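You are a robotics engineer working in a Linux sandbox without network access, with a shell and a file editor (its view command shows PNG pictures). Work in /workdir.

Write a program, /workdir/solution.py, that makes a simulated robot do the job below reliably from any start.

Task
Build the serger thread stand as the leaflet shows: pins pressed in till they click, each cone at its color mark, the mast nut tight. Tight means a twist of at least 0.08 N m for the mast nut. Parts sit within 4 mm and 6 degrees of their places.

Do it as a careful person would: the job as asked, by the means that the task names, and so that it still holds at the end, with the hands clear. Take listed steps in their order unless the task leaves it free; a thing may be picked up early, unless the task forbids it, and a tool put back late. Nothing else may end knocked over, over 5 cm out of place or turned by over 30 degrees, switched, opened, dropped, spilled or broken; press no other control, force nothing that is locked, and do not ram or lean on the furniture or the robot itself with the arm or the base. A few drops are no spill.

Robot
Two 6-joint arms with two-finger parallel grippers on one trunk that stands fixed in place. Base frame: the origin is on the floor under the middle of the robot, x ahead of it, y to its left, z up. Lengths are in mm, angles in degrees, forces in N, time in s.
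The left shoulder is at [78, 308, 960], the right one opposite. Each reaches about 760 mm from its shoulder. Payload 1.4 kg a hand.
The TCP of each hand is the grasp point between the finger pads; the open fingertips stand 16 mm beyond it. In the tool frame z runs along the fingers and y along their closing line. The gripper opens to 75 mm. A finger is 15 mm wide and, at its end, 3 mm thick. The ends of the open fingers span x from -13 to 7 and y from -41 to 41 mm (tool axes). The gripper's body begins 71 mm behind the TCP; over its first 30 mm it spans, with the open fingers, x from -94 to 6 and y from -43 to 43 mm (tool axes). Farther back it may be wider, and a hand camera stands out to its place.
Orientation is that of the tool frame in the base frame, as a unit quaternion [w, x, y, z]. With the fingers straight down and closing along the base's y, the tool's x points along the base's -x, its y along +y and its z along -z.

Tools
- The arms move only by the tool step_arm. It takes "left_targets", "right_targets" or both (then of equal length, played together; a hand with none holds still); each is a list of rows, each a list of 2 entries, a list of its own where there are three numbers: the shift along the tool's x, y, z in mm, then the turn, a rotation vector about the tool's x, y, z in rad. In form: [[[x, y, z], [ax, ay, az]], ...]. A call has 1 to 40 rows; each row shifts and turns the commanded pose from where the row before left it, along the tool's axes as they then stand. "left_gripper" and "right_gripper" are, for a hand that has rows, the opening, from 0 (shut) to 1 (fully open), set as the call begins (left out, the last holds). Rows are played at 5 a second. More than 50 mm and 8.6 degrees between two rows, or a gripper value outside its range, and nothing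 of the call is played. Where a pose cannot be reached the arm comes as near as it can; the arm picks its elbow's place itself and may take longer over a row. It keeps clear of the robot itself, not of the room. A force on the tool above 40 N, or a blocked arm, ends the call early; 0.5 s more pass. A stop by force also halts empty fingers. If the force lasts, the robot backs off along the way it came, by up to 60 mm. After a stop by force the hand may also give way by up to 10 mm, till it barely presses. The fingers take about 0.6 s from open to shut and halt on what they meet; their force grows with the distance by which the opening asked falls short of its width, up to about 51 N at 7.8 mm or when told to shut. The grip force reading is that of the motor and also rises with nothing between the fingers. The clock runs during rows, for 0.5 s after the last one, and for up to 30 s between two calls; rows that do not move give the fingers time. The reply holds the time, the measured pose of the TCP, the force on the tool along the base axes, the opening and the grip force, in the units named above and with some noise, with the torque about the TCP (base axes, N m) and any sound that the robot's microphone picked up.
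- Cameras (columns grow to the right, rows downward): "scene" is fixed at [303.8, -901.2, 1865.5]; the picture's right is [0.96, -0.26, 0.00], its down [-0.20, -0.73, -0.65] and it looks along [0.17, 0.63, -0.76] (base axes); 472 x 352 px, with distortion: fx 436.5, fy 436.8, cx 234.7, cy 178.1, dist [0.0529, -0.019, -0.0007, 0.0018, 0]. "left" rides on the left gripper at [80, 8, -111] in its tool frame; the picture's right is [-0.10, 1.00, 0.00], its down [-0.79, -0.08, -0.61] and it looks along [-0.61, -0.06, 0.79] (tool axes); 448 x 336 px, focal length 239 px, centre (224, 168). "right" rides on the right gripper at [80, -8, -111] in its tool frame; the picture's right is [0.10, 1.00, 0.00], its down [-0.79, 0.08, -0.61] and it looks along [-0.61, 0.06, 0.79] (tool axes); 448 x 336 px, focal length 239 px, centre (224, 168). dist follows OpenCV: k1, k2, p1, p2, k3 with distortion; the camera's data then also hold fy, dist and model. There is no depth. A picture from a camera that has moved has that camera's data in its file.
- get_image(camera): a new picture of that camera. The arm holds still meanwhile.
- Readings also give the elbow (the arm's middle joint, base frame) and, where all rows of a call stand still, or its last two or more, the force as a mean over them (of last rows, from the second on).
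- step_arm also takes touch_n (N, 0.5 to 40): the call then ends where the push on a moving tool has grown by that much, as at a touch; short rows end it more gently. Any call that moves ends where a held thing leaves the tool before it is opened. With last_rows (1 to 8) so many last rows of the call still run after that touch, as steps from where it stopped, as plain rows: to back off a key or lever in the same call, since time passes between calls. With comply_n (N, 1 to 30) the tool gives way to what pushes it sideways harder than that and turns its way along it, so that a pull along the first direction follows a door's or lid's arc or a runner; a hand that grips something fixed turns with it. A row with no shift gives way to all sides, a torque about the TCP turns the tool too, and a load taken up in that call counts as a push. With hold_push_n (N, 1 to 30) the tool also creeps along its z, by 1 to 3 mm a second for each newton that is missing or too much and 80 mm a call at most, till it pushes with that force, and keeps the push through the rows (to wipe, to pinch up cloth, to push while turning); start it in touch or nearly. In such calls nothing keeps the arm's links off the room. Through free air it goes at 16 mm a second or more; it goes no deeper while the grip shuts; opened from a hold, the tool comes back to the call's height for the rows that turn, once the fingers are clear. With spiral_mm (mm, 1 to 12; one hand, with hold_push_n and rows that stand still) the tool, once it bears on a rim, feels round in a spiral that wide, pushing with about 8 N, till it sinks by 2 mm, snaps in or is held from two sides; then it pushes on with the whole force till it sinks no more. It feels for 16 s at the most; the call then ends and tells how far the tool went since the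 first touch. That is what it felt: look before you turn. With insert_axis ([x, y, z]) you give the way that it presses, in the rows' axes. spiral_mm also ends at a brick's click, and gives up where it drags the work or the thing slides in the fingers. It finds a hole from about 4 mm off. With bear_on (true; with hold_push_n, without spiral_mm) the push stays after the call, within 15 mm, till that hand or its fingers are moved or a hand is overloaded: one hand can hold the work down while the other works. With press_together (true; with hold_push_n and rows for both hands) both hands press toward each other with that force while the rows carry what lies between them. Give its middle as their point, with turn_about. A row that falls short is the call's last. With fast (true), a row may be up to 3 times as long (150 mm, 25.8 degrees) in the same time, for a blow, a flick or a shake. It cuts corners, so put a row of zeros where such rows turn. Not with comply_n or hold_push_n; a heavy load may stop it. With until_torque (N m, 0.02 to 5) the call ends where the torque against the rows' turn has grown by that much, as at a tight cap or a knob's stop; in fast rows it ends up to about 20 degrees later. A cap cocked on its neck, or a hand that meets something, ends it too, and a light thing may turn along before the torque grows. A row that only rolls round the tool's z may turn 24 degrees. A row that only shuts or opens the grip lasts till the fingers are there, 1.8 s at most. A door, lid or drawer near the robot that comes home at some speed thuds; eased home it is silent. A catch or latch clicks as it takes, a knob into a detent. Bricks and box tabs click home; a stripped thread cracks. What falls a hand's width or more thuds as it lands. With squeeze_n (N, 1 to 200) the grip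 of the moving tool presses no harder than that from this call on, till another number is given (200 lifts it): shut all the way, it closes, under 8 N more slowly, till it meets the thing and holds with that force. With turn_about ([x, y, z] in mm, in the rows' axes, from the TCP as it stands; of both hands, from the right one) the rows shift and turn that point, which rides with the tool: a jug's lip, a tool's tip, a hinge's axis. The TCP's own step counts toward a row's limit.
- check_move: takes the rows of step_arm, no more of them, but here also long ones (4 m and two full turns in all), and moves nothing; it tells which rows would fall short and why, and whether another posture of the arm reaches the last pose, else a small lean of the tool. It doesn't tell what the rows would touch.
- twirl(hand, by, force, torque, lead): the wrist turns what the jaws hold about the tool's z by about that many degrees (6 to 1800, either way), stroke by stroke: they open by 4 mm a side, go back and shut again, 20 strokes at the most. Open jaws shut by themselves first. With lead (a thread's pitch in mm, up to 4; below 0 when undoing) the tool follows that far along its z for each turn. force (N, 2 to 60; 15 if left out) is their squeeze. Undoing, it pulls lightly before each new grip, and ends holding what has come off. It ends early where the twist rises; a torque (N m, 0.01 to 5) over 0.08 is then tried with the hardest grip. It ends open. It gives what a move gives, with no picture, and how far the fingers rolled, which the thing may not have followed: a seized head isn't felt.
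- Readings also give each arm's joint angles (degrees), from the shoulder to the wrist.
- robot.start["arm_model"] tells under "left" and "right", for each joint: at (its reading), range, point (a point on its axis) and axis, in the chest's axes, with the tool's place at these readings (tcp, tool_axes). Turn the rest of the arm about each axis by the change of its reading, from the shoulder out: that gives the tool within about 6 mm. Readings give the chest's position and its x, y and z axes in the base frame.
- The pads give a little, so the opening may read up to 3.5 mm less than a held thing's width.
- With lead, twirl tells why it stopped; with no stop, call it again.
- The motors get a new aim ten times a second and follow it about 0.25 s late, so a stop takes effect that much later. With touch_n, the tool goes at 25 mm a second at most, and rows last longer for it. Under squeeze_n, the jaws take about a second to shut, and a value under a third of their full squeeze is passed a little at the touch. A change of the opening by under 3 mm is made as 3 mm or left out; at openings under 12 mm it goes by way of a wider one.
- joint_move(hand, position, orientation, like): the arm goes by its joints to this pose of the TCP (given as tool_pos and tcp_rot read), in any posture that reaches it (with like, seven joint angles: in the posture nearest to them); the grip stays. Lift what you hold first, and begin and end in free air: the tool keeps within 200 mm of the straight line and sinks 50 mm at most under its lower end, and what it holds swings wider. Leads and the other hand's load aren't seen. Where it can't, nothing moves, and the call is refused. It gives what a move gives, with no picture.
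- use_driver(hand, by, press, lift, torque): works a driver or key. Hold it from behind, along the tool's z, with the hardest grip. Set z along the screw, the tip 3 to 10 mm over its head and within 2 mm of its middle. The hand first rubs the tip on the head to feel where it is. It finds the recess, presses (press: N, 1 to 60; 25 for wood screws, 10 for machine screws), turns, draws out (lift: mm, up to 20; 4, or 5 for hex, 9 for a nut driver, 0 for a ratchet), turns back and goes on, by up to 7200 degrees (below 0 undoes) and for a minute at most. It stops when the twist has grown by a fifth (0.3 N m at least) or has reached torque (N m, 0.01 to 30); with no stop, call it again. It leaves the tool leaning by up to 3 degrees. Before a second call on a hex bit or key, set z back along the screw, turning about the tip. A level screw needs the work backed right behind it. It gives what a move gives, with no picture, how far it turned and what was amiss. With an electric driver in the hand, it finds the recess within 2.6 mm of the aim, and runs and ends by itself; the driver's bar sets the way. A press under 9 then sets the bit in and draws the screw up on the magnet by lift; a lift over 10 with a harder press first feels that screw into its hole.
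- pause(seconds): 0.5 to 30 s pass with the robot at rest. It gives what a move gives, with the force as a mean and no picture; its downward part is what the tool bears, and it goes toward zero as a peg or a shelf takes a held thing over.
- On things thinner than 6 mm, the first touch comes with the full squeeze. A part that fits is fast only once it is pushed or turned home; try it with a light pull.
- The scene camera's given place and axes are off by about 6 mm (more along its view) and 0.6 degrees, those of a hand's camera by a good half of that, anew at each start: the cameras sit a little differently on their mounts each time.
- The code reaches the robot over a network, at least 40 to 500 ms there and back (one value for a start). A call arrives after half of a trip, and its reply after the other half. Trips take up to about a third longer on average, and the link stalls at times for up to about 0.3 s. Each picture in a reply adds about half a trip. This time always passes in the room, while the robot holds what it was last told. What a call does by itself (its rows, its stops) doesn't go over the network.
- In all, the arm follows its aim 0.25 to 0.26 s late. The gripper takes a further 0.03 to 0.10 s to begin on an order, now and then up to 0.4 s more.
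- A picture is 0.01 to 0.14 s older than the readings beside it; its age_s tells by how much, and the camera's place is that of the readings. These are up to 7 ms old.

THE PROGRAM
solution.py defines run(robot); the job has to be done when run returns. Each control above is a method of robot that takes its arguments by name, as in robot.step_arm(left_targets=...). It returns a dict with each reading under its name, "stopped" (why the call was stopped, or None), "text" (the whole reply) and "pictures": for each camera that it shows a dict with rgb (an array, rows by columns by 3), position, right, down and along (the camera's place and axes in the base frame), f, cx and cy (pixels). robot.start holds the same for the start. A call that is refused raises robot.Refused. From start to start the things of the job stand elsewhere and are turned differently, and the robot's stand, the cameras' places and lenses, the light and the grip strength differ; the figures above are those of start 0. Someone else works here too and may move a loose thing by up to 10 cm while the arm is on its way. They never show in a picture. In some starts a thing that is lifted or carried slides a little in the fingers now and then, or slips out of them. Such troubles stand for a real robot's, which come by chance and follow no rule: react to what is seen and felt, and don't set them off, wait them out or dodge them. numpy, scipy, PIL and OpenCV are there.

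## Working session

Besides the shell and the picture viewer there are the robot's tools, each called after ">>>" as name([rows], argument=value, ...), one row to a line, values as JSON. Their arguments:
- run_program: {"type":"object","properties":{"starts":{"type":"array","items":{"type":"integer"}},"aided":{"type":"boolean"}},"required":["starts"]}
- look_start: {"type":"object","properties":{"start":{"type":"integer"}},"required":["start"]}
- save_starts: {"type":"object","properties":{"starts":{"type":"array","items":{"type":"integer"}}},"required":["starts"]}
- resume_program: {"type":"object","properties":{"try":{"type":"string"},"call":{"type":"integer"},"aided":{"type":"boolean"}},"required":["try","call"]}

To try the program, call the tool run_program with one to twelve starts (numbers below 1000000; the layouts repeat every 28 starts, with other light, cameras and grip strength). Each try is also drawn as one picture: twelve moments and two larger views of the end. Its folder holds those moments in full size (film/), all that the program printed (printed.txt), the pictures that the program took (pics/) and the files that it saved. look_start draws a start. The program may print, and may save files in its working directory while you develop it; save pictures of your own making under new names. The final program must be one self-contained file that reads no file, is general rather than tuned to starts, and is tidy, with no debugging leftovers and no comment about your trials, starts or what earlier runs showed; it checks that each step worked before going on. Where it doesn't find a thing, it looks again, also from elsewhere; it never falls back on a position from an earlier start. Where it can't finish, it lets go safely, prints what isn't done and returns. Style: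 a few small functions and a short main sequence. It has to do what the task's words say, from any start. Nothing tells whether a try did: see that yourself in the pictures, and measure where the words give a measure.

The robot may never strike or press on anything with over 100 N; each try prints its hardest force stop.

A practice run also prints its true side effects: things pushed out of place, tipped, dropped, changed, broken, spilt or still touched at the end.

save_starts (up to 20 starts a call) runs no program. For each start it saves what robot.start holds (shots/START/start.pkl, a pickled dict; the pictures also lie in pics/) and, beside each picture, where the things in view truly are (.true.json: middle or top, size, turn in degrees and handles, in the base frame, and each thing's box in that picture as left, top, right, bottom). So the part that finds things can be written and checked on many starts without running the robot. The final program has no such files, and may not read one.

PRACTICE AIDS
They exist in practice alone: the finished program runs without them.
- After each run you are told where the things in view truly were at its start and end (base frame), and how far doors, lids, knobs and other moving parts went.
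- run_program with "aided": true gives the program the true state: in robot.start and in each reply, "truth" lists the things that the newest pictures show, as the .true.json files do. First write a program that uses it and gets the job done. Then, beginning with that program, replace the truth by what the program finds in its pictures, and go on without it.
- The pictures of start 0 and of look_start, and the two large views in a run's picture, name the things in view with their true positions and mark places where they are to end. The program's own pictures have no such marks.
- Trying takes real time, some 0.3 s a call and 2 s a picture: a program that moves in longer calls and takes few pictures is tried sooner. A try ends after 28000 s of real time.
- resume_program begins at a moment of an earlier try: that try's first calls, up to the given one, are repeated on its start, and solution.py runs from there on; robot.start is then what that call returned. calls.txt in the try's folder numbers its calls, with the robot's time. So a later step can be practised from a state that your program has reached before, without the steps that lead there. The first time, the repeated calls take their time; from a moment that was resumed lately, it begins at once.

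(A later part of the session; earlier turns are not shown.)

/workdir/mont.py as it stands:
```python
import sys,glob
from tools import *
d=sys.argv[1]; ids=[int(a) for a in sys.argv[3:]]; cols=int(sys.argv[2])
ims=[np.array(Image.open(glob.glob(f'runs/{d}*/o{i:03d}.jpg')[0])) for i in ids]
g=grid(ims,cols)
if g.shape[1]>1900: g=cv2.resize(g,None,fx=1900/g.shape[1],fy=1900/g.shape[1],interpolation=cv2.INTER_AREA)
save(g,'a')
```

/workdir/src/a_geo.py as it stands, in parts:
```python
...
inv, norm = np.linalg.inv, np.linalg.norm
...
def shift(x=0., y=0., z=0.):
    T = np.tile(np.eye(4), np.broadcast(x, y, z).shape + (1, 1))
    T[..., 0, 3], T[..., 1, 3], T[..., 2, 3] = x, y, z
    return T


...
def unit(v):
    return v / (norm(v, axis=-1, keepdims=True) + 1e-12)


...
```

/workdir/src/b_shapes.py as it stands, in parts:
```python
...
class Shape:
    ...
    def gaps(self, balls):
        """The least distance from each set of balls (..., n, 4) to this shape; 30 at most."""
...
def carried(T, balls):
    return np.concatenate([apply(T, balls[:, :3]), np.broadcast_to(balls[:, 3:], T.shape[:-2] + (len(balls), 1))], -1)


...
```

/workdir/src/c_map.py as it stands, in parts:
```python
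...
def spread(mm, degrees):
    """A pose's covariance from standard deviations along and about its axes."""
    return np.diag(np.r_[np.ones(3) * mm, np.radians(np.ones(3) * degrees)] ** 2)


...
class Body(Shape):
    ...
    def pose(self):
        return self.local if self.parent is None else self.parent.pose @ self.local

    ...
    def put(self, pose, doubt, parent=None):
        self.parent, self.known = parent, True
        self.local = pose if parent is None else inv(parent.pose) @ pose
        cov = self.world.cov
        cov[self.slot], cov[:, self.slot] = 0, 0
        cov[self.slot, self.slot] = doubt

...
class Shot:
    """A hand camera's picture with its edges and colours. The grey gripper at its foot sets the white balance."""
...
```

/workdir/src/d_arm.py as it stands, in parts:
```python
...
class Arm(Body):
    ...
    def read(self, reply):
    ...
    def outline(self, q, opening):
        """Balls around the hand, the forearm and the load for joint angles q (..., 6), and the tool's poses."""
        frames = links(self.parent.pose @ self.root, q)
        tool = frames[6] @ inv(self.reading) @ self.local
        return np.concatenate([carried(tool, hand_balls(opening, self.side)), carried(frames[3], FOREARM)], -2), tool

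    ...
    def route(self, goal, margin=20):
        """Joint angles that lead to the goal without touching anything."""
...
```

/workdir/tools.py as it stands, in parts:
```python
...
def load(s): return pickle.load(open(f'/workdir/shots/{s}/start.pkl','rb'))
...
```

View /workdir/v/a.png

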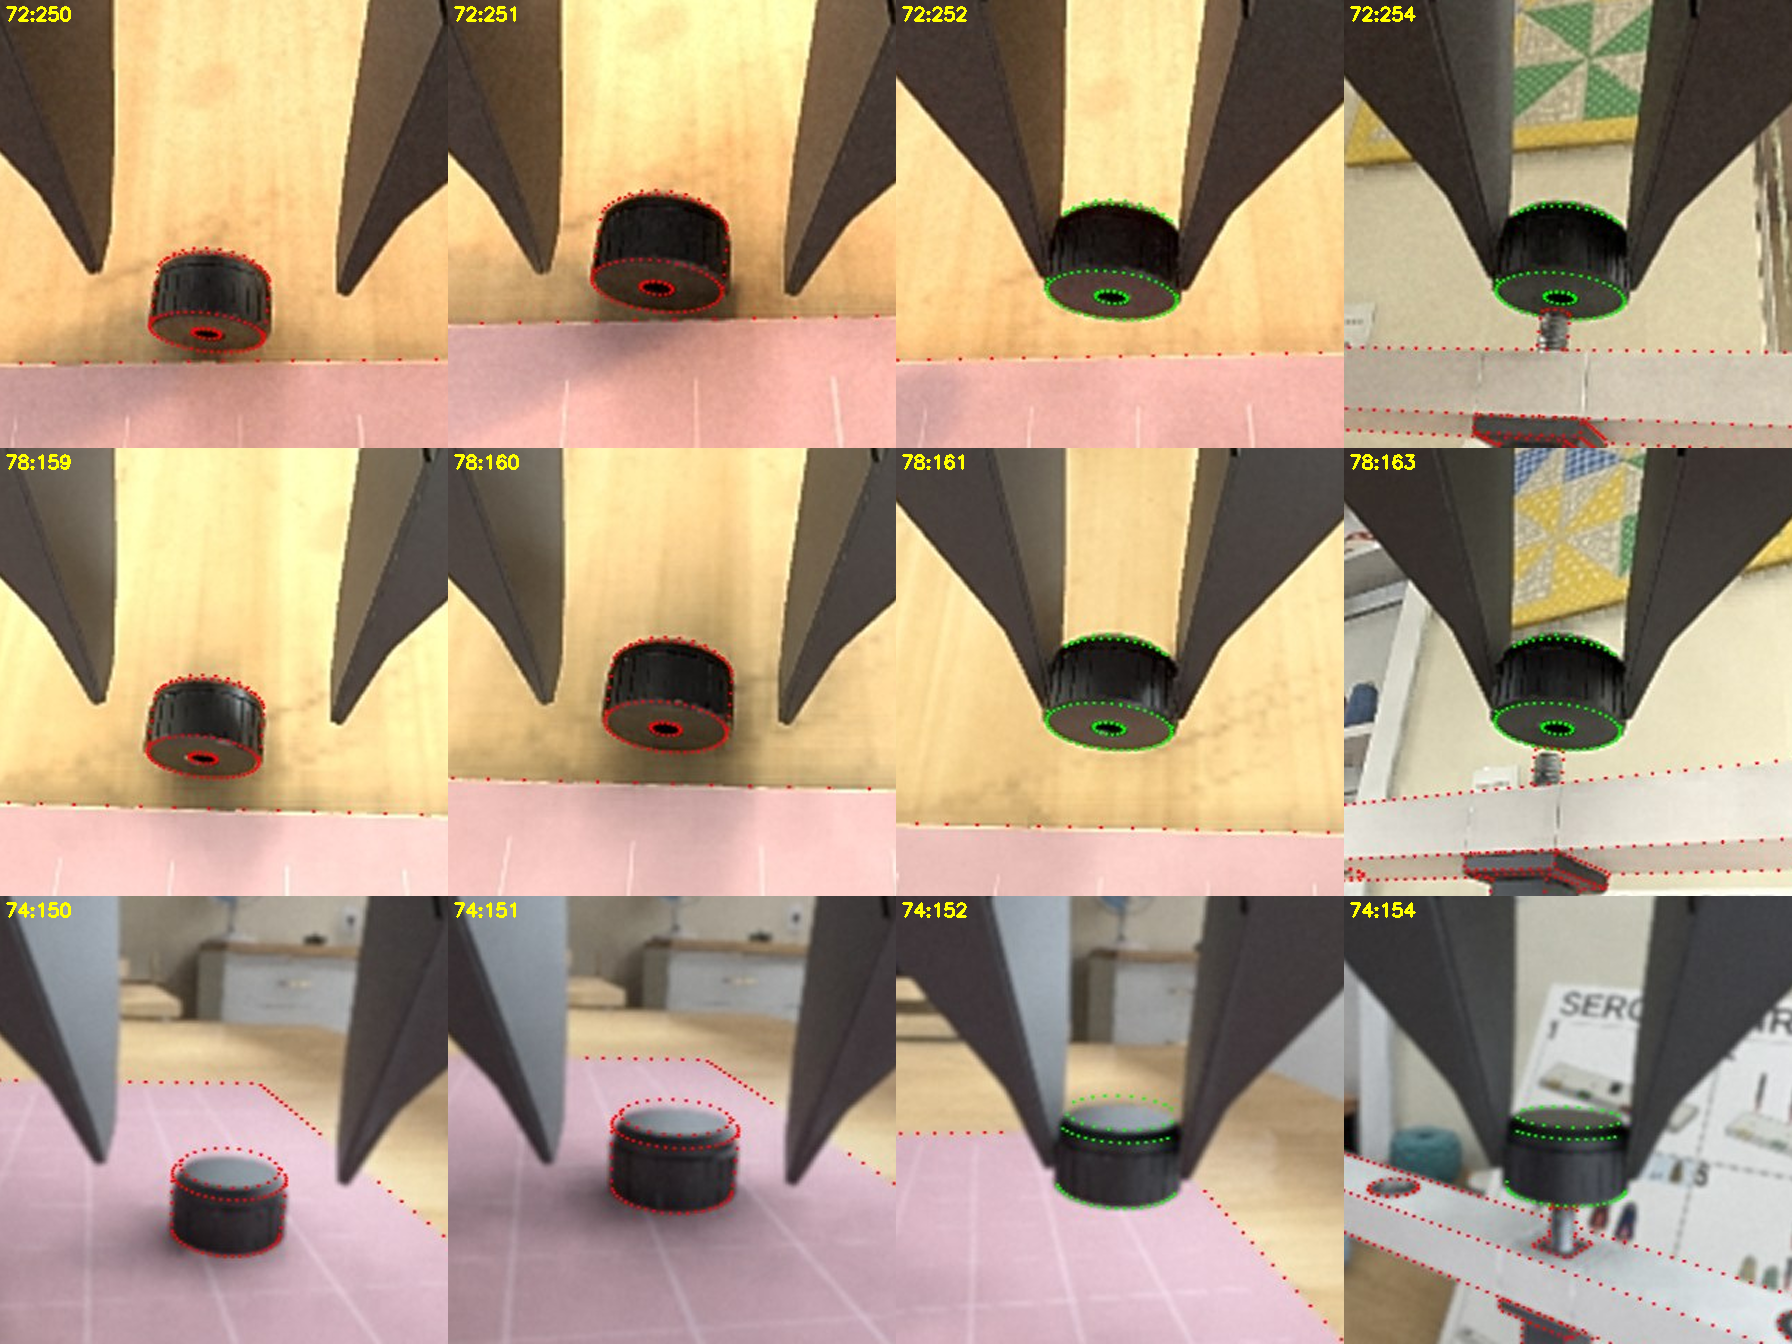

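```bash
cd /workdir; python brief.py 025_start58 cone | cut -c1-300;  sed -n '/step 12/,$p' runs/025_start58/printed.txt | grep -E "look|fetch|seized|put" | sed -E 's/ +/ /g; s/tool \[[^]]*\]//; s/\| low.*//' | head -16 | cut -c1-200; echo; grep -E "look|locate|NO FIT|Trou" runs/025_start71/printed.txt | sed -E 's/ +/ /g; s/\| low.*//' | awk 'NR<10 || /holder|NO FIT|Trou/' | head -24 | cut -c1-200
```

```text
== runs/025_start58
 cone 0.34 l> w46: o85 o90 2@58 2@35 2@14 2@1 5@1
 cone 0.99 l w46: o98 2@60 2@41 2@20 2@1 5@0
 cone 0.94 l w46: o106 2@59 2@36 2@13 2@0 5@-0
 cone 0.98 l w46: o114 2@62 2@42 2@21 2@4 5@4x2 5@3
   [o117] Trouble: the cone does not go home 2@61 2@42 2@22 2@4 5@3 5@4x2
   [o119] Trouble: the cone does not go home 2@62 2@45 2@26 2@7 5@4 5@3 5@4
   [o121] Trouble: the cone does not go home 2@63 2@43 2@22 2@3 5@3x3
   [o123] Trouble: the cone does not go home 2@64 2@45 2@25 2@5 5@3x3
   [o125] Trouble: the cone does not go home 2@63 2@43 2@28 2@7 5@4 5@3x2
   [o127] Trouble: the cone does not go home
   [o127] Gave up: too many tries at one step. Not in place or not tight: mast, extension, cone, bar, nut.
   [o127] put down at [-140. -100.    0.]
 fetch cone [ 79. 361. 0.] score 0.98 left at [ 0. 0. 72.] dir [ 0.3 0.08 -0.95] w 46 -> 
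 look 111 #463 left  mat 0.98 base 0.92 | cone m0.71 s196 e0.9 [-0.11 -0.13 0.03 -0.32 0.22 -0.02]
 look 112 #465 left  mat 0.93 base 0.55 | cone m0.65 s245 e0.9 [ 0.13 0. -0.04 -0.02 -0.39 -0.04]
 look 113 #469 left  mat 0.97 | cone m0.57 s249 e0.8 [ 0.03 -0.1 -0.02 0.03 0.15 0.06]
 look 114 #474 left  mat 0.97 | cone m0.54 s244 e0.8 [ 0.18 -0. 0.01 0.09 -0.02 0.08]
 seized cone width 45.4 of 46 miss [ 1.45 1.1 0.88 -0.13 0.22 -0.2 ]
 look 115 #477 left  mat 1.00 | cone m0.57 s226 e3.2 [-2.37 0.37 2.01 0.03 -1.18 0.44]
 look 116 #479 left  mat 0.98 base 0.81 | pin m0.66 s6 e0.5 [-0. -0.01 -0. 0.01 -0. 0. ] | cone m0.60 s225 e4.2 [-0.02 -0.06 0.5 0.05 -0.39 0.14] 
 look 117 #484 left  mat 0.90 base 0.82 | pin m0.00 s1 e0.5 [ 0. 0. -0. 0. 0. -0.] | cone m0.60 s224 e3.6 [-0.16 -0. 0.23 0.04 -0.11 0.05] 
 look 118 #500 left  mat 0.99 base 0.82 | pin m0.74 s5 e0.9 [ 0.01 -0.09 -0. 0.12 0.02 0. ] | cone m0.60 s225 e4.4 [-0.01 -0.01 -0. -0. -0.09 0.11] 
 look 119 #505 left  mat 0.90 base 0.83 | pin m0.00 s1 e0.9 [-0. -0. 0. 0. 0. -0.] | cone m0.60 s226 e4.2 [ 0.05 -0.03 -0.01 -0.03 -0.05 0.07] 
 look 120 #518 left  mat 0.98 base 0.78 | pin m0.69 s6 e0.9 [ 0. -0.01 -0. -0.01 0. 0. ] | cone m0.60 s226 e4.0 [ 0.08 -0.04 -0.22 -0.07 0.03 0.08] 
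 look 121 #523 left  mat 0.91 base 0.82 | pin m0.00 s1 e0.9 [ 0. 0. -0. 0. 0. -0.] | cone m0.59 s227 e3.3 [ 0.08 -0.11 -0.14 -0.11 0.04 0.09] 
 look 122 #538 left  mat 1.00 base 0.81 | pin m0.72 s7 e0.8 [ 0.03 0.05 -0. -0.09 0.03 -0. ] | cone m0.57 s227 e3.7 [-0.04 -0.02 0.07 0.02 -0.1 0.1 ] 
 look 123 #543 left  mat 0.88 base 0.85 | pin m0.00 s1 e0.8 [ 0. -0. -0. 0. 0. -0.] | cone m0.59 s227 e3.4 [ 0.01 -0.03 -0.06 -0.03 0.02 0.03] 
 look 124 #557 left  mat 0.99 base 0.82 | pin m0.83 s7 e0.9 [-0.01 -0.08 -0.01 0.01 0.01 -0. ] | cone m0.57 s228 e3.0 [ 0.12 0.02 -0.15 0.01 -0.05 0.1 ] 

 look 0 #5 left tool [-1.3 1.25 -0.11 -0.48 -0.54 -0.17] mat 0.79 racks 0.88 base 0.93
 look 1 #7 left tool [ 0.46 2.15 4.86 -0.11 -0.06 0.06] mat 0.76 racks 0.61 base 0.86
 look 2 #9 left tool [ 0.59 -0.03 -0.69 0.05 -0.02 -0.07] mat 0.85 base 0.75
 look 3 #11 left tool [-2.97 -2.25 1.22 0.2 -0.04 -0.05] mat 0.80 racks 0.96 base 0.79
 look 4 #14 right tool [ 0. 0. -0. 0. -0. 0.] mat 0.80 racks 0.96 base 0.79
 NO FIT
 look 5 #16 right tool [ 0. 0. 0. -0. -0. -0.] mat 0.80 racks 0.96 base 0.79
 NO FIT
 look 6 #18 right tool [12.5 24.4 12.45 -2.16 1.85 -0.51] mat 0.34 base 0.58 
 NO FIT
 locate holder white True [0.97 0.94 0.91] [ 87. -245. 17.] axis [-0. 0. 1.] e2.2
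 locate holder white True [0.96 0.92 0.76] [ 166. -345. 13.] axis [-0.1 -0.05 0.99] e5.0
 locate holder white True [0.91 0.68 0.59] [ 10. -254. 17.] axis [0.01 0.01 1. ] e5.6
 locate holder white True [0.68 0.55 0.43] [ -6. -373. 17.] axis [ 0. -0. 1.] e15.1
 look 40 #149 right tool [ 0. -0. 0. -0. -0. -0.] mat 0.91 base 0.95 | holder m0.00 s0 e14.4 [-0. 0. 0. 0. 0. -0.]
 NO FIT
Trouble: cannot make out the scene round the holder
 look 41 #156 right tool [ 0. -0. 0. 0. 0. 0.] mat 0.91 base 0.95 | holder m0.00 s0 e14.4 [-0. 0. 0. 0. 0. -0.]
 NO FIT
Trouble: cannot make out the scene round the holder
 look 42 #163 right tool [-0. 0. 0. 0. 0. 0.] mat 0.91 base 0.95 | holder m0.00 s0 e14.4 [-0. 0. 0. 0. 0. -0.]
 NO FIT
Trouble: cannot make out the scene round the holder
 look 43 #170 right tool [-0. 0. 0. 0. -0. -0.] mat 0.91 base 0.95 | holder m0.00 s0 e14.4 [-0. 0. 0. 0. 0. -0.]
```

```bash
cd /workdir; grep -E "look|locate|NO FIT|Trou|fetch|CHECK" runs/025_start62/printed.txt | sed -E 's/ +/ /g; s/tool \[[^]]*\]//; s/ \[[^]]*\]$//; s/ \[[^]]*\] \|/ |/g' | awk '/step 3/{f=1} /step 5/{f=0} f' | cut -c1-170 | head -50
```

```text
CHECKPOINT 85 step 3 t 177.8
 fetch pin [-70. 365. 2.] score 0.92 left at [ 0. 0. 74.] dir [ 0.57 0.15 -0.81] w 11 -> 
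 look 24 #88 left  mat 0.98 base 0.95 | pin m0.77 s56 e0.2 | low cone m0.41 s185 e2.6
 look 25 #90 left  mat 0.75 racks 0.92 base 0.94 | pin m0.82 s78 e0.2 | low cone m0.35 s209 e2.6
 look 26 #95 left  mat 0.77 racks 0.89 base 0.96 | pin m0.80 s79 e0.3 | low cone m0.28 s217 e2.5
Trouble: a cone has moved
 look 27 #103 left  mat 0.85 racks 0.69 base 0.72 | low mast m0.43 s57 e0.2 | low holder m0.25 s22 e0.9
 look 28 #105 left  mat 0.97 racks 0.96 base 0.86
 look 29 #107 left  mat 0.84 racks 0.95 base 0.87
 look 30 #109 left  mat 0.95 racks 0.65 base 0.97
 locate cone blue True [0.88 0.87 0.87] [ -9. 258. 53.] axis [-0.01 -0.01 1. ] e1.3
 fetch pin [-70. 365. 2.] score 0.91 left at [ 0. 0. 74.] dir [ 0.57 0.15 -0.81] w 11 -> 
 look 31 #112 left  mat 1.00 base 0.94 | pin m0.78 s56 e0.4
 look 32 #114 left  mat 0.72 racks 0.86 base 0.94 | pin m0.74 s78 e0.5
 look 33 #118 left  mat 0.75 racks 0.82 base 0.90 | pin m0.78 s79 e0.5
 look 34 #123 left  mat 0.81 racks 0.75 base 0.67 | pin m0.81 s79 e0.5
 look 35 #127 left  mat 0.82 racks 1.00 base 0.86 | pin m0.59 s69 e0.8
 look 36 #129 left  mat 0.87 racks 0.67 base 0.98 | pin m0.81 s69 e1.4
 look 37 #134 left  mat 0.88 racks 0.73 base 0.96 | pin m0.75 s69 e0.8
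 look 38 #144 left  mat 0.91 racks 0.68 base 0.95 | pin m0.86 s78 e0.4 | low extension m0.36 s27 e0.1
CHECKPOINT 144 step 4 t 286.6
 fetch pin [-70. 273. 2.] score 0.98 left at [ 0. 0. 74.] dir [ 0.31 0. -0.95] w 11 -> 
 look 39 #147 left  mat 0.97 racks 0.97 base 0.90 | pin m0.73 s67 e0.5
 look 40 #149 left  mat 0.97 racks 0.94 base 0.89 | pin m0.71 s82 e0.5
 look 41 #152 left  mat 0.94 racks 0.90 base 0.95 | pin m0.73 s86 e0.4
 look 42 #154 left  mat 0.78 racks 0.88 base 0.93 | pin m0.69 s85 e0.3
 look 43 #157 left  mat 0.95 racks 0.93 base 0.91 | pin m0.69 s63 e0.4
 look 44 #159 left  mat 1.00 base 0.91 | pin m0.82 s63 e2.1
 look 45 #162 left  mat 0.96 base 0.91 | pin m0.81 s62 e2.5
 look 46 #173 left  mat 0.93 base 0.89 | pin m0.87 s75 e0.7 | low cone m0.00 s25 e74.3
Trouble: a cone has moved
 look 47 #179 left  mat 0.74 racks 0.75 base 0.73 | low holder m0.27 s22 e0.4
 look 48 #181 left  mat 0.96 racks 0.99 base 0.83
 look 49 #183 left  mat 0.84 racks 0.99 base 0.80
 look 50 #185 left  mat 0.99 racks 0.99 base 0.77
 locate cone blue True [0.82 0.38 0.3 ] [ 44. 211. 34.] axis [ 0.71 -0.68 0.18] e2.6
```

```bash
cd /workdir; d=runs/025_start62; sed -n '150,162p' $d/calls.txt | cut -c1-250; ls $d | head -5;  ls $d/pics | head -8; ls $d/film; cat $d/pics/$(ls $d/pics | grep json | sed -n 12p) | head -c 700; python mont.py 025_start62 2 42 43 44 46
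```

```text
150 298.9 s step_arm
151 299.8 s step_arm
152 299.9 s get_image
153 301.5 s step_arm
154 301.7 s get_image
155 303.9 s step_arm
156 305.8 s step_arm
157 306.0 s get_image
158 309.4 s step_arm
159 309.6 s get_image
160 311.2 s step_arm
161 312.8 s step_arm
162 313.0 s get_image
calls.txt
ck0020.pkl
ck0052.pkl
ck0085.pkl
ck0144.pkl
000_left.json
000_left.png
000_right.json
000_right.png
000_scene.json
000_scene.png
006_left.json
006_left.png
00_0s.png
01_67s.png
02_113s.png
03_186s.png
04_262s.png
05_367s.png
06_508s.png
07_708s.png
08_927s.png
09_1144s.png
10_1354s.png
11_1554s.png
{"position": [293.2, 313.1, 1011.5], "right": [0.0492, 0.998, 0.0384], "down": [0.3443, -0.0531, 0.9374], "along": [0.9376, -0.0329, -0.3463], "f": 239.1, "cx": 224.0, "cy": 168.0, "age_s": 0.053}
```

View /workdir/v/a.png

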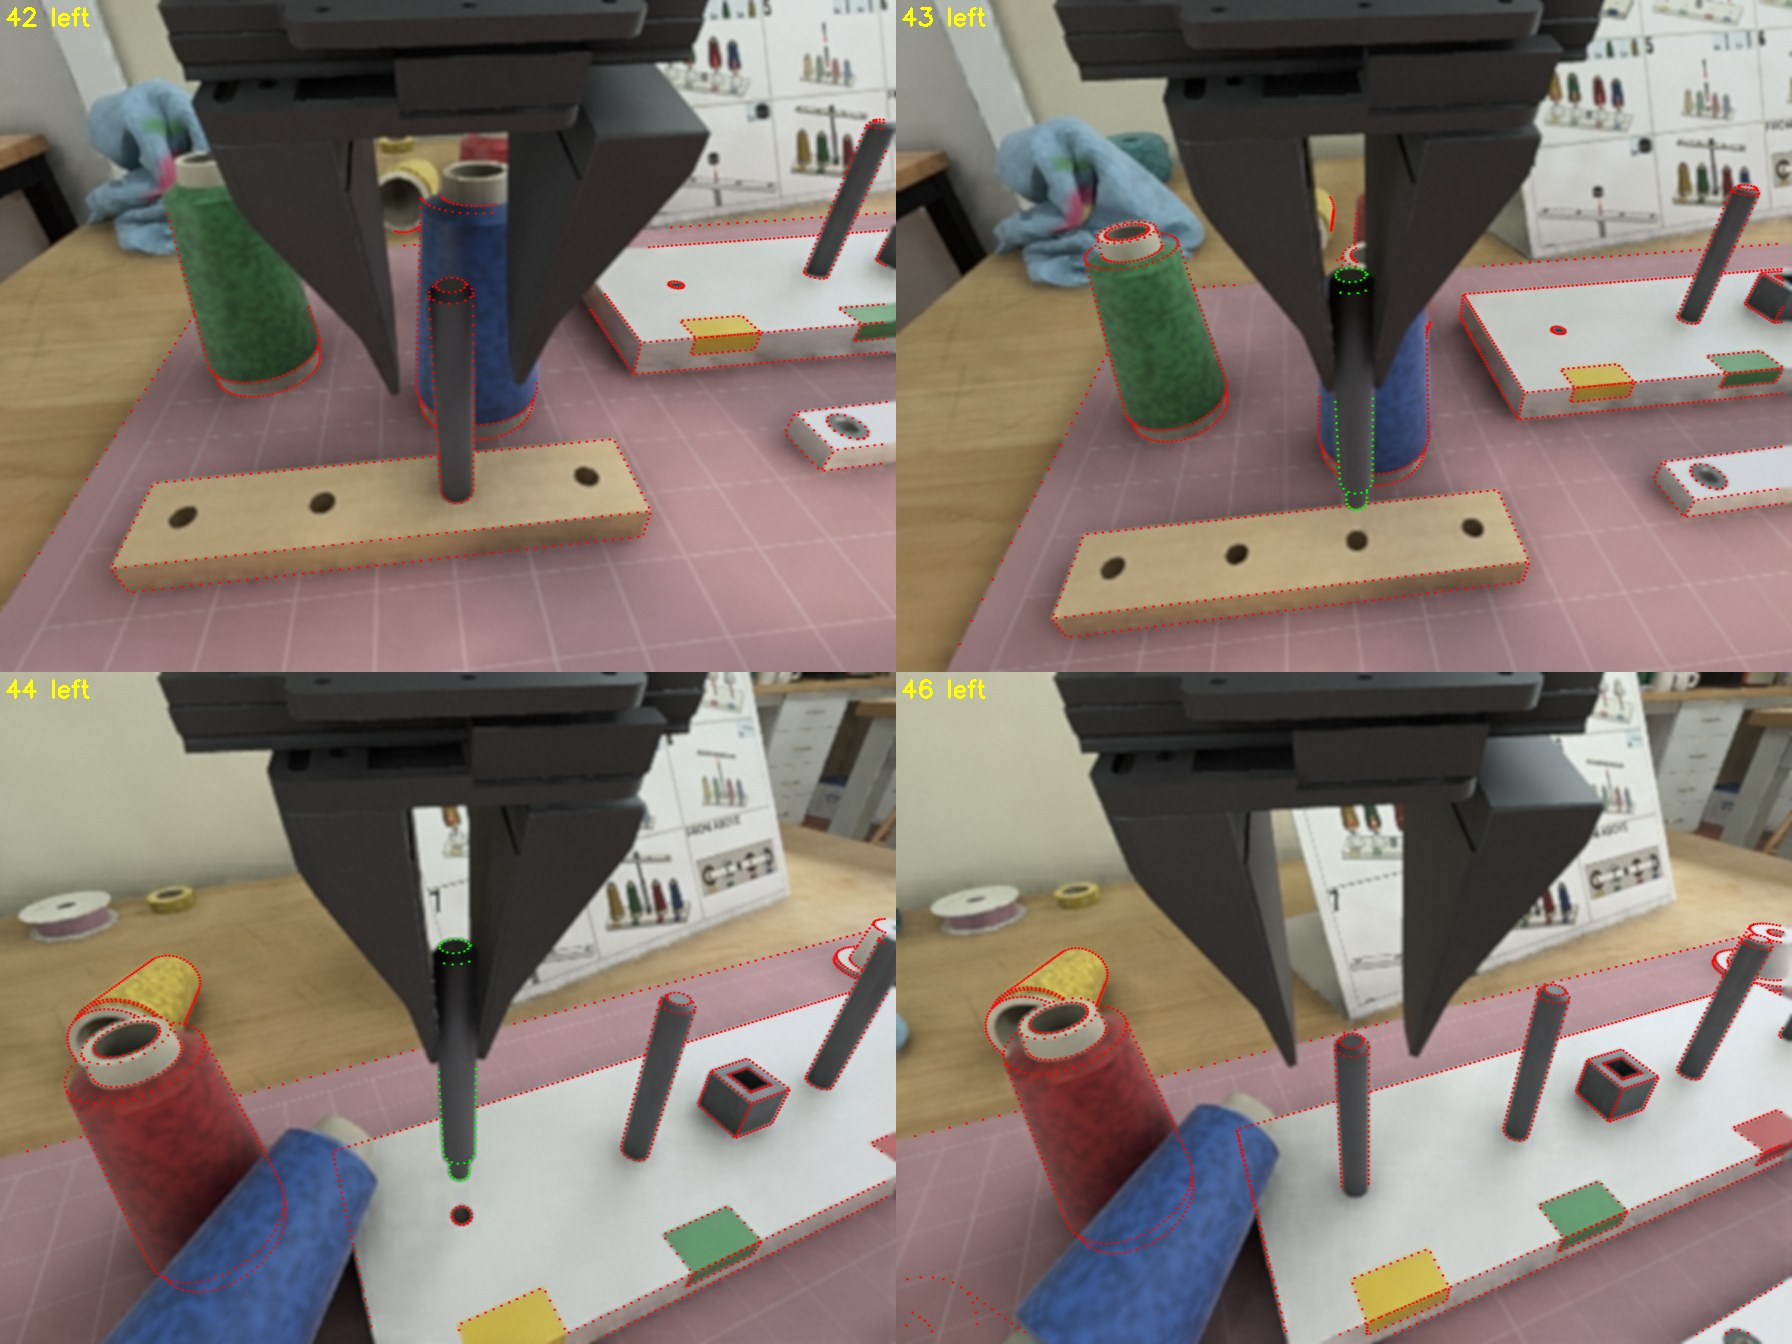

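```bash
cd /workdir; export OMP_NUM_THREADS=1 OPENBLAS_NUM_THREADS=1; cat > lib.py <<'EOF'
import sys,time,json
exec(''.join(open('/workdir/src/'+f).read() for f in ('a_geo.py','b_shapes.py','c_map.py','d_arm.py','e_plan.py','f_do.py','g_find.py','h_main.py','x_dbg.py')))
import tools as tl
def ck(folder,n):
    class U(pickle.Unpickler):
        def persistent_load(self, k): return None if k == 'robot' else globals()[k[6:]]
    return U(open('/workdir/runs/%s/ck%04d.pkl' % (folder, n), 'rb')).load()[0]
def setpic(arm,folder,n,opening=None):
    c=json.load(open(glob.glob('/workdir/runs/%s/pics/%03d_%s.json'%(folder,n,arm.name))[0]))
    C=shift(*c['position']); C[:3,:3]=Rotation.from_matrix(np.c_[c['right'],c['down'],c['along']]).as_matrix()
    along, right = unit(np.array([-80, -8. * arm.side, 104])), unit(np.array([-8. * arm.side, 80, 0]))
    mount = shift(80, 8 * arm.side, -111); mount[:3, :3] = np.c_[right, np.cross(along, right), along]
    T=C@inv(mount); x,y,z,w=Rotation.from_matrix(T[:3,:3]).as_quat(); n_=arm.name
    arm.read({n_+'_tcp_rot':[w,x,y,z],n_+'_tool_pos':T[:3,3],n_+'_contact_force':[0,0,0],n_+'_joint angles':0,n_+'_wrist_torque':0,n_+'_opening':opening or arm.opening})
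    return Shot(np.array(Image.open('/workdir/runs/%s/pics/%03d_%s.png'%(folder,n,arm.name)))[...,:3])
EOF
cat > t20.py <<'EOF'
from lib import *
f='025_start62'; w=ck(f,144); arm=w.arms[0]
setpic(arm,f,159,10.5); goal=arm.q.copy(); print(arm.pose[:3,3])
setpic(arm,f,154,10.5); pin=[p for p in w.parts if p.kind=='pin' and not p.done][0]; pin.put(pin.pose,spread(1,1),arm); arm.load=pin
setpic(arm,f,157,10.5); print(arm.pose[:3,3],pin.pose[:3,3])
cone=[p for p in w.parts if p.colour=='blue'][0]; print(cone.pose[:3,3],cone.known)
for k in range(6):
    stops=[arm.q]+arm.route(goal)
    qs = np.vstack([np.linspace(a, b, int(abs(b - a).max() / 4.5) + 2)[1:] for a, b in zip(stops, stops[1:])])
    balls,tool=arm.outline(qs,10.5); print(len(qs),len(stops),cone.gaps(balls).round(),cone.gaps(carried(tool@pin.local,pin.balls())).round()); print((tool@pin.local)[:,:3,3].round().T)
EOF
python t20.py
```

```text
Traceback (most recent call last):
  File "/workdir/t20.py", line 3, in <module>
    setpic(arm,f,159,10.5); goal=arm.q.copy(); print(arm.pose[:3,3])
    ~~~~~~^^^^^^^^^^^^^^^^
  File "/workdir/lib.py", line 9, in setpic
    c=json.load(open(glob.glob('/workdir/runs/%s/pics/%03d_%s.json'%(folder,n,arm.name))[0]))
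                     ~~~~~~~~~~~~~~~~~~~~~~~~~~~~~~~~~~~~~~~~~~~~~~~~~~~~~~~~~~~~~~~~~~~^^^
IndexError: list index out of range
```

```bash
cd /workdir; export OMP_NUM_THREADS=1 OPENBLAS_NUM_THREADS=1; ls runs/025_start62/pics | grep -E "^1[4-6].*json" | tr '\n' ' '; sed -i 's/f,159/f,160/; s/f,154/f,155/; s/f,157/f,158/' t20.py; python t20.py
```

```text
142_left.json 147_left.json 152_left.json 154_left.json 160_left.json [  47.54 -135.13   97.87]Traceback (most recent call last):
  File "/workdir/t20.py", line 4, in <module>
    setpic(arm,f,155,10.5); pin=[p for p in w.parts if p.kind=='pin' and not p.done][0]; pin.put(pin.pose,spread(1,1),arm); arm.load=pin
    ~~~~~~^^^^^^^^^^^^^^^^
  File "/workdir/lib.py", line 9, in setpic
    c=json.load(open(glob.glob('/workdir/runs/%s/pics/%03d_%s.json'%(folder,n,arm.name))[0]))
                     ~~~~~~~~~~~~~~~~~~~~~~~~~~~~~~~~~~~~~~~~~~~~~~~~~~~~~~~~~~~~~~~~~~~^^^
IndexError: list index out of range
```

```bash
cd /workdir; export OMP_NUM_THREADS=1 OPENBLAS_NUM_THREADS=1; python - <<'EOF'
s=open('lib.py').read()
s=s.replace("""    c=json.load(open(glob.glob('/workdir/runs/%s/pics/%03d_%s.json'%(folder,n,arm.name))[0]))""","""    fn=sorted([f for f in glob.glob('/workdir/runs/%s/pics/*.json'%folder) if '/000_' not in f and 'true' not in f],key=lambda f:int(f.split('/')[-1].split('_')[0]))[n]; assert arm.name in fn
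    c=json.load(open(fn))""").replace("""'/workdir/runs/%s/pics/%03d_%s.png'%(folder,n,arm.name)""","fn[:-4]+'png'")
open('lib.py','w').write(s)
EOF
sed -i 's/f,160/f,44/; s/f,155/f,42/; s/f,158/f,43/' t20.py; python t20.py
```

```text
[ 43.9  136.17 116.57]
[-70.37 272.43 107.48] [-70.83 273.93  35.32]
[ -9.45 257.53   0.84] True
25 4 [30. 30. 30. 30. 30. 30. 30. 30. 30. 30. 30. 30. 30. 30. 30. 30. 30. 30. 30. 30. 30. 30. 30. 30. 30.] [30. 30. 30. 30. 30. 30. 30. 30. 30. 30. 30. 30. 30. 30. 30. 30. 30. 30. 30. 30. 30. 30. 30. 30. 30.]
[[ -89. -107. -126. -145. -131. -118. -104.  -92.  -80.  -68.  -57.  -46.  -37.  -27.  -19.  -11.   -5.    1.    7.   11.   14.   22.   29.   36.   42.]
 [ 271.  268.  265.  263.  257.  251.  244.  237.  230.  222.  214.  205.  196.  187.  178.  168.  158.  148.  138.  128.  118.  122.  126.  129.  133.]
 [  44.   52.   59.   65.   69.   72.   74.   75.   76.   77.   76.   75.   74.   72.   70.   67.   63.   59.   54.   50.   44.   44.   45.   46.   47.]]
15 4 [30. 30. 30. 30. 30. 30. 30. 30. 30. 30. 30. 30. 30. 30. 30.] [30. 30. 30. 30. 30. 30. 30. 30. 30. 30. 30. 30. 30. 30. 30.]
[[ -82.  -93. -105. -117.  -98.  -80.  -63.  -47.  -32.  -18.   -5.    7.   17.   26.   42.]
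 [ 271.  267.  264.  262.  250.  238.  224.  210.  194.  177.  160.  141.  122.  102.  133.]
 [  43.   52.   60.   69.   71.   73.   75.   75.   76.   75.   75.   73.   72.   70.   47.]]
14 4 [30. 30. 30. 30. 30. 30. 30. 30. 30. 30. 30. 30. 30. 30.] [30. 30. 30. 28. 23. 26. 30. 30. 30. 30. 30. 30. 30. 30.]
[[-78. -89. -70. -52. -34. -17.  -1.  15.  30.  44.  57.  69.  56.  42.]
 [256. 239. 232. 225. 217. 208. 198. 188. 177. 165. 152. 140. 136. 133.]
 [ 60.  83.  88.  91.  95.  97.  99. 101. 102. 103. 103. 103.  74.  47.]]
16 4 [30. 30. 30. 30. 30. 30. 30. 30. 30. 30. 30. 30. 30. 30. 30. 30.] [30. 30. 30. 30. 30. 30. 30. 30. 30. 30. 30. 30. 30. 30. 30. 30.]
[[ -90. -110. -129. -112.  -96.  -80.  -66.  -53.  -41.  -30.  -20.  -12.   -5.   11.   27.   42.]
 [ 274.  274.  272.  262.  251.  238.  224.  209.  193.  176.  159.  141.  122.  126.  129.  133.]
 [  40.   46.   52.   58.   63.   68.   73.   77.   81.   85.   88.   91.   94.   78.   63.   47.]]
17 4 [30. 30. 30. 30. 30. 30. 30. 30. 30. 30. 30. 30. 30. 30. 30. 30. 30.] [30. 30. 30. 30. 27. 25. 30. 30. 30. 30. 30. 30. 30. 30. 30. 30. 30.]
[[-76. -81. -87. -68. -48. -30. -11.   6.  22.  38.  52.  66.  78.  89.  99.  72.  42.]
 [261. 248. 236. 228. 219. 209. 198. 186. 173. 160. 145. 129. 113.  96.  79. 107. 133.]
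 [ 49.  62.  76.  80.  82.  85.  87.  88.  89.  89.  89.  88.  87.  86.  84.  64.  47.]]
19 4 [30. 30. 30. 30. 30. 30. 30. 30. 30. 30. 30. 30. 30. 30. 30. 30. 30. 30. 30.] [30. 30. 30. 30. 30. 30. 30. 30. 30. 30. 30. 30. 30. 30. 30. 30. 30. 30. 30.]
[[ -77.  -85.  -95. -105. -117. -104.  -91.  -78.  -65.  -53.  -41.  -30.  -19.   -9.   -0.    8.   21.   33.   42.]
 [ 271.  268.  265.  261.  257.  252.  246.  239.  231.  223.  214.  205.  195.  184.  173.  162.  152.  143.  133.]
 [  58.   80.  102.  121.  140.  143.  144.  145.  145.  145.  143.  141.  137.  133.  128.  123.   99.   73.   47.]]
```

```bash
cd /workdir; grep -E "look|locate|NO FIT|Trou|fetch|CHECK|seized|put|#" runs/025_start63/printed.txt | grep -v push | sed -E 's/ +/ /g; s/\| low.*//' | awk '/step 6/{f=1} /step 8/{f=0} f' | awk '/Trou|locate|fetch|CHECK|seized|put|NO FIT|\|/' | cut -c1-190 | head -60
```

```text
CHECKPOINT 201 step 6 t 392.4
 fetch holder [-156. -272. 2.] score 0.89 left at [ 0. 0. 20.] dir [ 0.4 -0.7 -0.59] w 39 -> 
 look 48 #205 left tool [ 1.41 1.33 -0.08 -0.22 0.17 0.03] mat 0.65 racks 0.78 | holder m0.44 s156 e77.5 [-1.07 -0.19 4.24 2.99 1.8 0.04]
 look 49 #208 left tool [-0.19 0.79 0.22 -0.12 -0.02 -0.07] mat 0.78 racks 0.78 | holder m0.28 s139 e77.3 [ 0.19 -0.07 -0.09 -0.12 0. 0.03]
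Trouble: a holder has moved
 locate holder white True [1.12 1.11 0.51] [-122. -341. 17.] axis [ 0. -0. 1.] e0.7
 fetch holder [-122. -341. -0.] score 0.84 left at [ 0. 0. 20.] dir [ 0.57 -0.57 -0.59] w 39 -> 
 look 54 #227 left tool [1.26 0.01 0.16 0.03 0.14 0.11] mat 0.71 racks 0.83 | holder m0.89 s161 e0.4 [-0.06 -1.21 0.06 -0.5 -0.26 0.01]
 look 55 #230 left tool [-0.09 0.18 -0.04 -0.04 0.01 0.08] mat 0.91 racks 0.82 | holder m0.86 s133 e0.6 [ 0.13 -0.19 -0.04 -0. -0.01 0.02]
 look 56 #233 left tool [ 0.09 0.1 -0.05 0.01 0.07 0.12] mat 0.94 racks 0.91 | holder m0.80 s127 e0.6 [-0.08 0.09 -0.03 0.14 -0.05 0.04]
 seized holder width 38.5 of 39 miss [-1.17 0.02 0.29 0.31 -0.3 0.12]
 look 57 #236 left tool [ 0.48 1.17 0.61 -0.07 0.07 -0.03] mat 0.91 racks 0.86 | holder m0.74 s116 e0.4 [ 0.3 -0.23 0.64 -0.21 -0.05 -0.07]
 look 58 #238 left tool [-0.72 1.84 -0.23 -0.24 -0.09 -0.02] mat 0.96 base 0.99 | pin m0.80 s50 e0.3 [ 0.06 -0.16 -0.2 0.22 -0.01 -0.02] | holder m0.69 s116 e0.9 [ 0.02 0. -0.12 0.35 0.28 -0
 look 59 #243 left tool [-0.74 -1.1 -0.1 0.18 -0.07 0.12] mat 0.90 base 0.98 | pin m0.83 s52 e0.3 [-0.02 0.01 0.03 -0.15 -0.07 0.02] | holder m0.65 s116 e1.1 [ 0.2 -0.23 -0.01 -0.04 -0.06 -0
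 look 60 #254 left tool [-0.26 -0.01 0.22 -0. 0.04 0.02] base 0.74 | holder m0.74 s150 e0.3 [-0.18 0.09 0.05 -0.26 -0.37 0.01]
CHECKPOINT 254 step 7 t 527.6
 fetch holder [ 105. -255. -0.] score 0.89 right at [-2. -1. 25.] dir [ 0.39 0.11 -0.91] w 39 -> 
 look 61 #258 right tool [-0.73 -0.73 -0.45 0.08 -0.28 0.17] mat 0.39 racks 0.82 base 0.94 | holder m0.74 s101 e0.2 [ 0.05 -0.11 -0.06 -0.03 -0.09 -0.01]
 look 62 #260 right tool [ 0.38 0.28 0.19 -0.07 0.11 -0.09] mat 0.56 racks 0.75 base 0.94 | holder m0.72 s101 e0.2 [ 0.1 -0.09 -0.01 -0.03 -0.04 -0.03]
 look 63 #266 right tool [ 2.06 -0.96 0.19 0.16 0.24 0.11] mat 0.86 racks 0.81 base 0.95 | holder m0.00 s0 e0.2 [-0.01 -0. -0. -0. -0.01 -0.01]
 look 64 #271 right tool [ 0.27 -0.05 -0.04 0.01 0.05 -0.01] mat 0.59 racks 0.75 base 0.84 | holder m0.00 s0 e0.2 [-0. -0. 0. 0. -0. -0.]
Trouble: missed the holder
 locate holder white False [0 0] [ 105. -255. 17.] axis [ 0. -0. 1.] e0.2
 locate holder white False [0.43 0.38 0.38] [410. 210. 6.] axis [ 0. -0. -1.] e397.2
 locate holder white False [0.22 0.22 0.2 ] [410. 210. 6.] axis [ 0. -0. -1.] e397.2
 locate holder white False [0.53 0.47 0.43] [223. 79. 11.] axis [-0.18 -0.91 -0.37] e181.8
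 locate holder white False [0.49 0.48 0.45] [ 106. -262. 16.] axis [ 0. -0. 1.] e7.2
 locate holder white False [0.54 0.4 0.37] [402. 343. 11.] axis [ 0.34 -0.87 -0.36] e458.9
 locate holder white False [0.32 0.32 0.27] [352. 255. 7.] axis [-0. -0. 1.] e367.6
Trouble: cannot find the holder
 locate holder white False [0.45 0.44 0.43] [209. 249. 11.] axis [ 0.61 -0.7 -0.37] e254.8
 locate holder white False [0.56 0.52 0.43] [ 107. -255. 17.] axis [ 0.01 -0.01 1. ] e2.0
 locate holder white False [0.19 0. 0. ] [ 107. -255. 17.] axis [ 0.01 -0.01 1. ] e2.0
 locate holder white False [0.6 0.55 0.53] [ 246. -128. 6.] axis [0.01 0.01 1. ] e190.0
 locate holder white True [1.07 0.51 0.46] [ 106. -256. 17.] axis [0. 0. 1.] e0.9
 fetch holder [ 106. -256. 0.] score 0.89 right at [-2. -1. 25.] dir [ 0.35 0.2 -0.91] w 39 -> 
 look 133 #473 right tool [ 0.25 -0.08 0.1 0.02 0.03 -0.02] | holder m0.00 s0 e0.9 [ 0. 0. -0. 0. 0. 0.]
 look 134 #476 right tool [ 0.21 0.63 -0.2 -0.11 0.04 0.01] mat 1.00 | holder m0.00 s0 e0.9 [ 0. 0. -0. 0. 0. 0.]
 #479 step_arm: stopped in row 9 (right hand): the force on the tool passed its limit at 40 N (the readings are from after the stop); the commanded pose is now the measured one | 
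Trouble: the right arm was stopped: stopped in row 9 (right hand): the force on the tool passed its limit at 40 N (the readings are from after the stop); the commanded pose is now the measur
 fetch holder [ 106. -256. 0.] score 0.89 right at [-2. -1. 25.] dir [ 0.35 0.2 -0.91] w 39 -> 
 look 135 #489 right tool [-0.13 0.06 -0.04 -0.03 -0.05 0.02] mat 0.98 base 0.88 | holder m0.73 s193 e0.6 [-0.36 0.89 -0.83 0.25 -0.67 0.04] 
 look 136 #491 right tool [-0.67 -0.31 -0.29 -0. -0.13 0.09] mat 0.97 base 0.95 | holder m0.79 s195 e0.8 [ 0.18 0.19 -0.04 -0.06 0.14 -0.09] 
 look 137 #495 right tool [ 0.45 -0.37 0.37 0. 0.06 -0. ] mat 0.96 base 0.97 | holder m0.78 s193 e0.8 [ 0.02 -0. 0.1 -0.12 0.14 -0.03] 
 look 138 #499 right tool [ 3.01 -0.17 1.74 -0.01 0.46 0.03] mat 0.98 base 0.97 | holder m0.77 s190 e0.9 [-0.01 0.05 0.09 -0.18 0.16 -0.19] 
 seized holder width 37.5 of 39 miss [-1.45 -0.68 -1.17 0.16 -0.22 0.1 ]
 look 139 #503 right tool [ 0.39 -0.16 0.39 0.03 0.07 -0.04] mat 1.00 base 0.98 | holder m0.88 s174 e0.5 [-0.36 -0.86 0.23 -0.26 1.02 -0.07] 
 look 140 #505 right tool [ 0.3 0.22 -0.05 -0.01 0.02 -0.09] mat 0.95 base 0.94 | pin m0.86 s74 e0.2 [-0.02 -0.04 -0.04 0.04 -0.11 0. ] | holder m0.82 s174 e0.9 [ 0.03 0. -0.24 -0.22 0.31 -0
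 look 141 #510 right tool [ 0.28 -0.88 0.39 0.07 0.08 0.09] mat 0.98 base 0.93 | pin m0.96 s45 e0.3 [-0.06 0. 0.02 0.02 -0.07 0.01] | holder m0.83 s174 e0.9 [ 0. 0.01 0.08 0.13 -0.14 -0.04] 
 look 142 #520 right tool [ 0.32 -0.45 0.65 0.02 0.07 0.01] mat 0.93 base 0.92 | holder m0.72 s174 e0.7 [-0.28 -0.3 -0.16 -0.78 0.32 0.06] 
```

```bash
cd /workdir; grep -E "look|locate|NO FIT|Trou|fetch|CHECK|seized|put|#|bore" runs/025_start65/printed.txt | grep -v push | sed -E 's/ +/ /g; s/\| low.*//' | awk '/step 10/{f=1} /step 11/{f=0} /step 16/{f=1} f' | awk '/Trou|locate|fetch|CHECK|seized|put|NO FIT|\||bore/' | cut -c1-190 | head -60
```

```text
CHECKPOINT 330 step 10 t 626.2
 fetch cone [ 10. 345. 0.] score 0.99 left at [ 0. 0. 72.] dir [ 0.2 0.05 -0.98] w 46 -> 
 look 79 #333 left tool [ 0.03 1.23 -0.57 -0.13 -0.04 -0.21] mat 0.99 base 0.94 | cone m0.71 s215 e0.7 [ 0.18 -0.03 0.01 0.02 -0.02 -0.03]
 look 80 #335 left tool [ 0.5 0.03 -0.05 -0.08 0.09 0.09] mat 0.98 base 0.96 | cone m0.76 s247 e0.8 [-0.02 0.32 -0.03 0.04 -0.02 0.09]
 look 81 #338 left tool [-0.32 0.06 -0.4 -0.02 -0.08 -0.03] mat 0.96 base 0.92 | cone m0.77 s249 e0.9 [-0.02 0.04 0.16 0.05 -0.08 0.2 ]
 look 82 #341 left tool [-0.18 1.24 -0.5 -0.19 -0.04 -0.07] mat 0.90 base 0.82 | cone m0.76 s251 e0.9 [ 0.04 0.04 -0.06 0.01 -0.11 0.17] 
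 seized cone width 46.2 of 46 miss [ 0.3 0.26 -0.2 0.11 0.21 0.45]
 look 83 #344 left tool [ 0.73 0.8 -0.02 -0.14 0.15 -0. ] mat 1.00 base 0.95 | cone m0.70 s236 e0.7 [ 0.25 0.4 -0.8 -0.21 0.49 0.1 ]
 #345 step_arm: stopped in row 4 (left hand): the held thing left the tool; the commanded pose is now the measured one | 
Trouble: the left arm was stopped: stopped in row 4 (left hand): the held thing left the tool; the commanded pose is now the measured one
 locate cone green True [0.92 0.43 0.42] [ 19. 359. 52.] axis [0. 0. 1.] e1.3
 fetch cone [ 19. 359. -0.] score 0.99 left at [ 0. 0. 72.] dir [ 0.2 0.05 -0.98] w 46 -> 
 look 88 #363 left tool [-0.16 0.1 -0.39 -0.06 -0.06 0. ] mat 0.98 base 0.98 | cone m0.78 s215 e1.1 [ 0.21 0.24 -0.66 0.41 0.24 0.01]
 look 89 #365 left tool [-0.1 0.48 -0.71 -0.06 -0.04 -0.05] mat 0.98 base 0.95 | cone m0.81 s244 e1.0 [ 0. -0.1 0.12 -0.04 0.01 -0.21]
 look 90 #370 left tool [-0.36 0.75 -0.45 -0.11 -0.08 -0.07] mat 0.98 | cone m0.76 s250 e1.0 [-0.07 0.01 0.44 0.02 -0.16 0.08]
 look 91 #372 left tool [-0.07 0.58 -0.37 -0.09 -0.01 0.01] mat 0.97 | cone m0.78 s250 e1.1 [-0.1 -0. 0.15 0. -0.25 0.22]
 seized cone width 45.4 of 46 miss [ 0.09 -0.18 1.4 0.12 0.5 0.2 ]
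 look 92 #375 left tool [ 0.3 0.5 -0.05 -0.12 0.06 0.01] mat 1.00 | cone m0.72 s235 e1.3 [-0.06 0.11 -0.38 0.02 0.54 0.45]
 look 93 #377 left tool [-0.06 -1.97 -0.32 0.25 -0.03 0.15] mat 0.97 racks 0.82 base 0.83 | pin m1.00 s6 e0.3 [-0.01 0.03 -0. -0.04 -0.02 0. ] | cone m0.65 s234 e0.7 [ 0.15 -0.17 -0.3 -0.18 
 look 94 #382 left tool [ 0.23 -1.16 0.4 0.15 0.06 0.04] mat 0.99 racks 0.88 base 0.86 | pin m0.00 s0 e0.3 [ 0. 0.01 -0. -0.01 -0. -0. ] | cone m0.66 s235 e0.6 [ 0. -0.16 0.12 -0.1 -0.09 0.2
 look 95 #392 left tool [ 0.01 -0.32 0.41 0.09 0.01 0.03] mat 1.00 base 0.93 | cone m0.71 s247 e0.9 [-1.03 0.78 0.26 -0.25 -0.37 0.14]
CHECKPOINT 605 step 16 t 1116.8
 locate nut dark True [1.12 1.11 0.96] [-133. -357. 8.] axis [-0. 0. 1.] e0.7
 locate nut dark True [1.16 1.15 1.07] [-134. -356. 7.] axis [-0.01 0.02 1. ] e1.6
 bore 0.11
 bore 0.11
 bore 0.11
 fetch nut [-134. -356. -1.] score 0.65 right at [-1. 5. 20.] dir [ 0.13 -0.48 -0.87] w 27 -> 
 look 148 #625 right tool [-0.05 -0.58 -0.1 0.12 -0.04 -0.01] mat 0.96 racks 0.69 base 0.72 | nut m0.83 s63 e1.6 [-0.02 -0.59 -0.73 -0.54 -0.22 0.22] 
 look 149 #628 right tool [ 0.23 0.85 -0. -0.4 -0.03 0.37] mat 0.25 racks 0.82 base 0.75 | nut m0.80 s63 e0.5 [ 0.19 -0.56 0.94 -0.04 0.2 -0.15] 
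 look 150 #633 right tool [-0.13 0.04 0.09 -0.17 -0.21 0.11] mat 0.93 racks 0.75 base 0.83 | nut m0.76 s42 e0.7 [ 0.31 -0.08 -0.07 -0.01 -0.19 -0.1 ]
 look 151 #638 right tool [-0.15 0.37 0.62 -0.19 -0.21 0.14] mat 0.90 racks 0.77 base 0.65 | nut m0.85 s72 e0.5 [-0.1 0.06 0.37 -0.05 0.27 0.03] 
Trouble: missed the nut
 locate nut dark False [0 0] [-134. -357. 8.] axis [-0.01 0.04 1. ] e0.5
 locate nut dark False [0.41 0.4 0.32] [ 12. -75. 35.] axis [1. 0.03 0.02] e318.6
 locate nut dark False [0 0 0] [ 12. -75. 35.] axis [1. 0.03 0.02] e318.6
 locate nut dark True [0.7 0.35 0.33] [12. 63. 32.] axis [-0.7 -0.05 -0.71] e445.2
 locate nut dark True [0.77 0.68 0.54] [48. 2. 31.] axis [0.09 0.02 1. ] e402.8
 locate nut dark False [] [48. 2. 31.] axis [0.09 0.02 1. ] e402.8
 locate nut dark True [0.8 0.48 0.35] [ 24. -113. 34.] axis [ 0.1 -0.2 0.98] e292.0
 locate nut dark False [0 0 0] [ 24. -113. 34.] axis [ 0.1 -0.2 0.98] e292.0
Trouble: cannot find the nut
 locate nut dark False [0 0] [ 24. -113. 34.] axis [ 0.1 -0.2 0.98] e292.0
 locate nut dark False [0.49 0.42 0.38] [ 30. -23. 35.] axis [ 0.32 -0.4 0.86] e372.8
 locate nut dark True [0.76 0.53 0.49] [46. 2. 30.] axis [0.18 0.09 0.98] e401.9
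 locate nut dark False [] [46. 2. 30.] axis [0.18 0.09 0.98] e401.9
 locate nut dark True [0.71 0.62 0.38] [ 24. -113. 33.] axis [ 0.26 -0.28 0.92] e291.9
 locate nut dark False [0 0 0] [ 24. -113. 33.] axis [ 0.26 -0.28 0.92] e291.9
 locate nut dark True [0.6 0.55 0.55] [ 18. -122. 32.] axis [ 0.31 -0.17 0.93] e281.3
 locate nut dark False [0 0 0] [ 18. -122. 32.] axis [ 0.31 -0.17 0.93] e281.3
Trouble: cannot find the nut
 locate nut dark False [0 0] [ 18. -122. 32.] axis [ 0.31 -0.17 0.93] e281.3
 locate nut dark True [0.79 0.78 0.58] [369. 249. 2.] axis [-0.29 -0.96 0.02] e787.9
 locate nut dark True [0.74 0.73 0.61] [385. 245. 2.] axis [-0.18 -0.98 0.03] e795.3
 locate nut dark True [0.82 0.8 0.74] [372. 248. 2.] axis [-0.27 -0.96 0.04] e789.0
 bore -0.00
 bore -0.00
 bore -0.00
Trouble: cannot reach the nut
Trouble: cannot reach the nut
```

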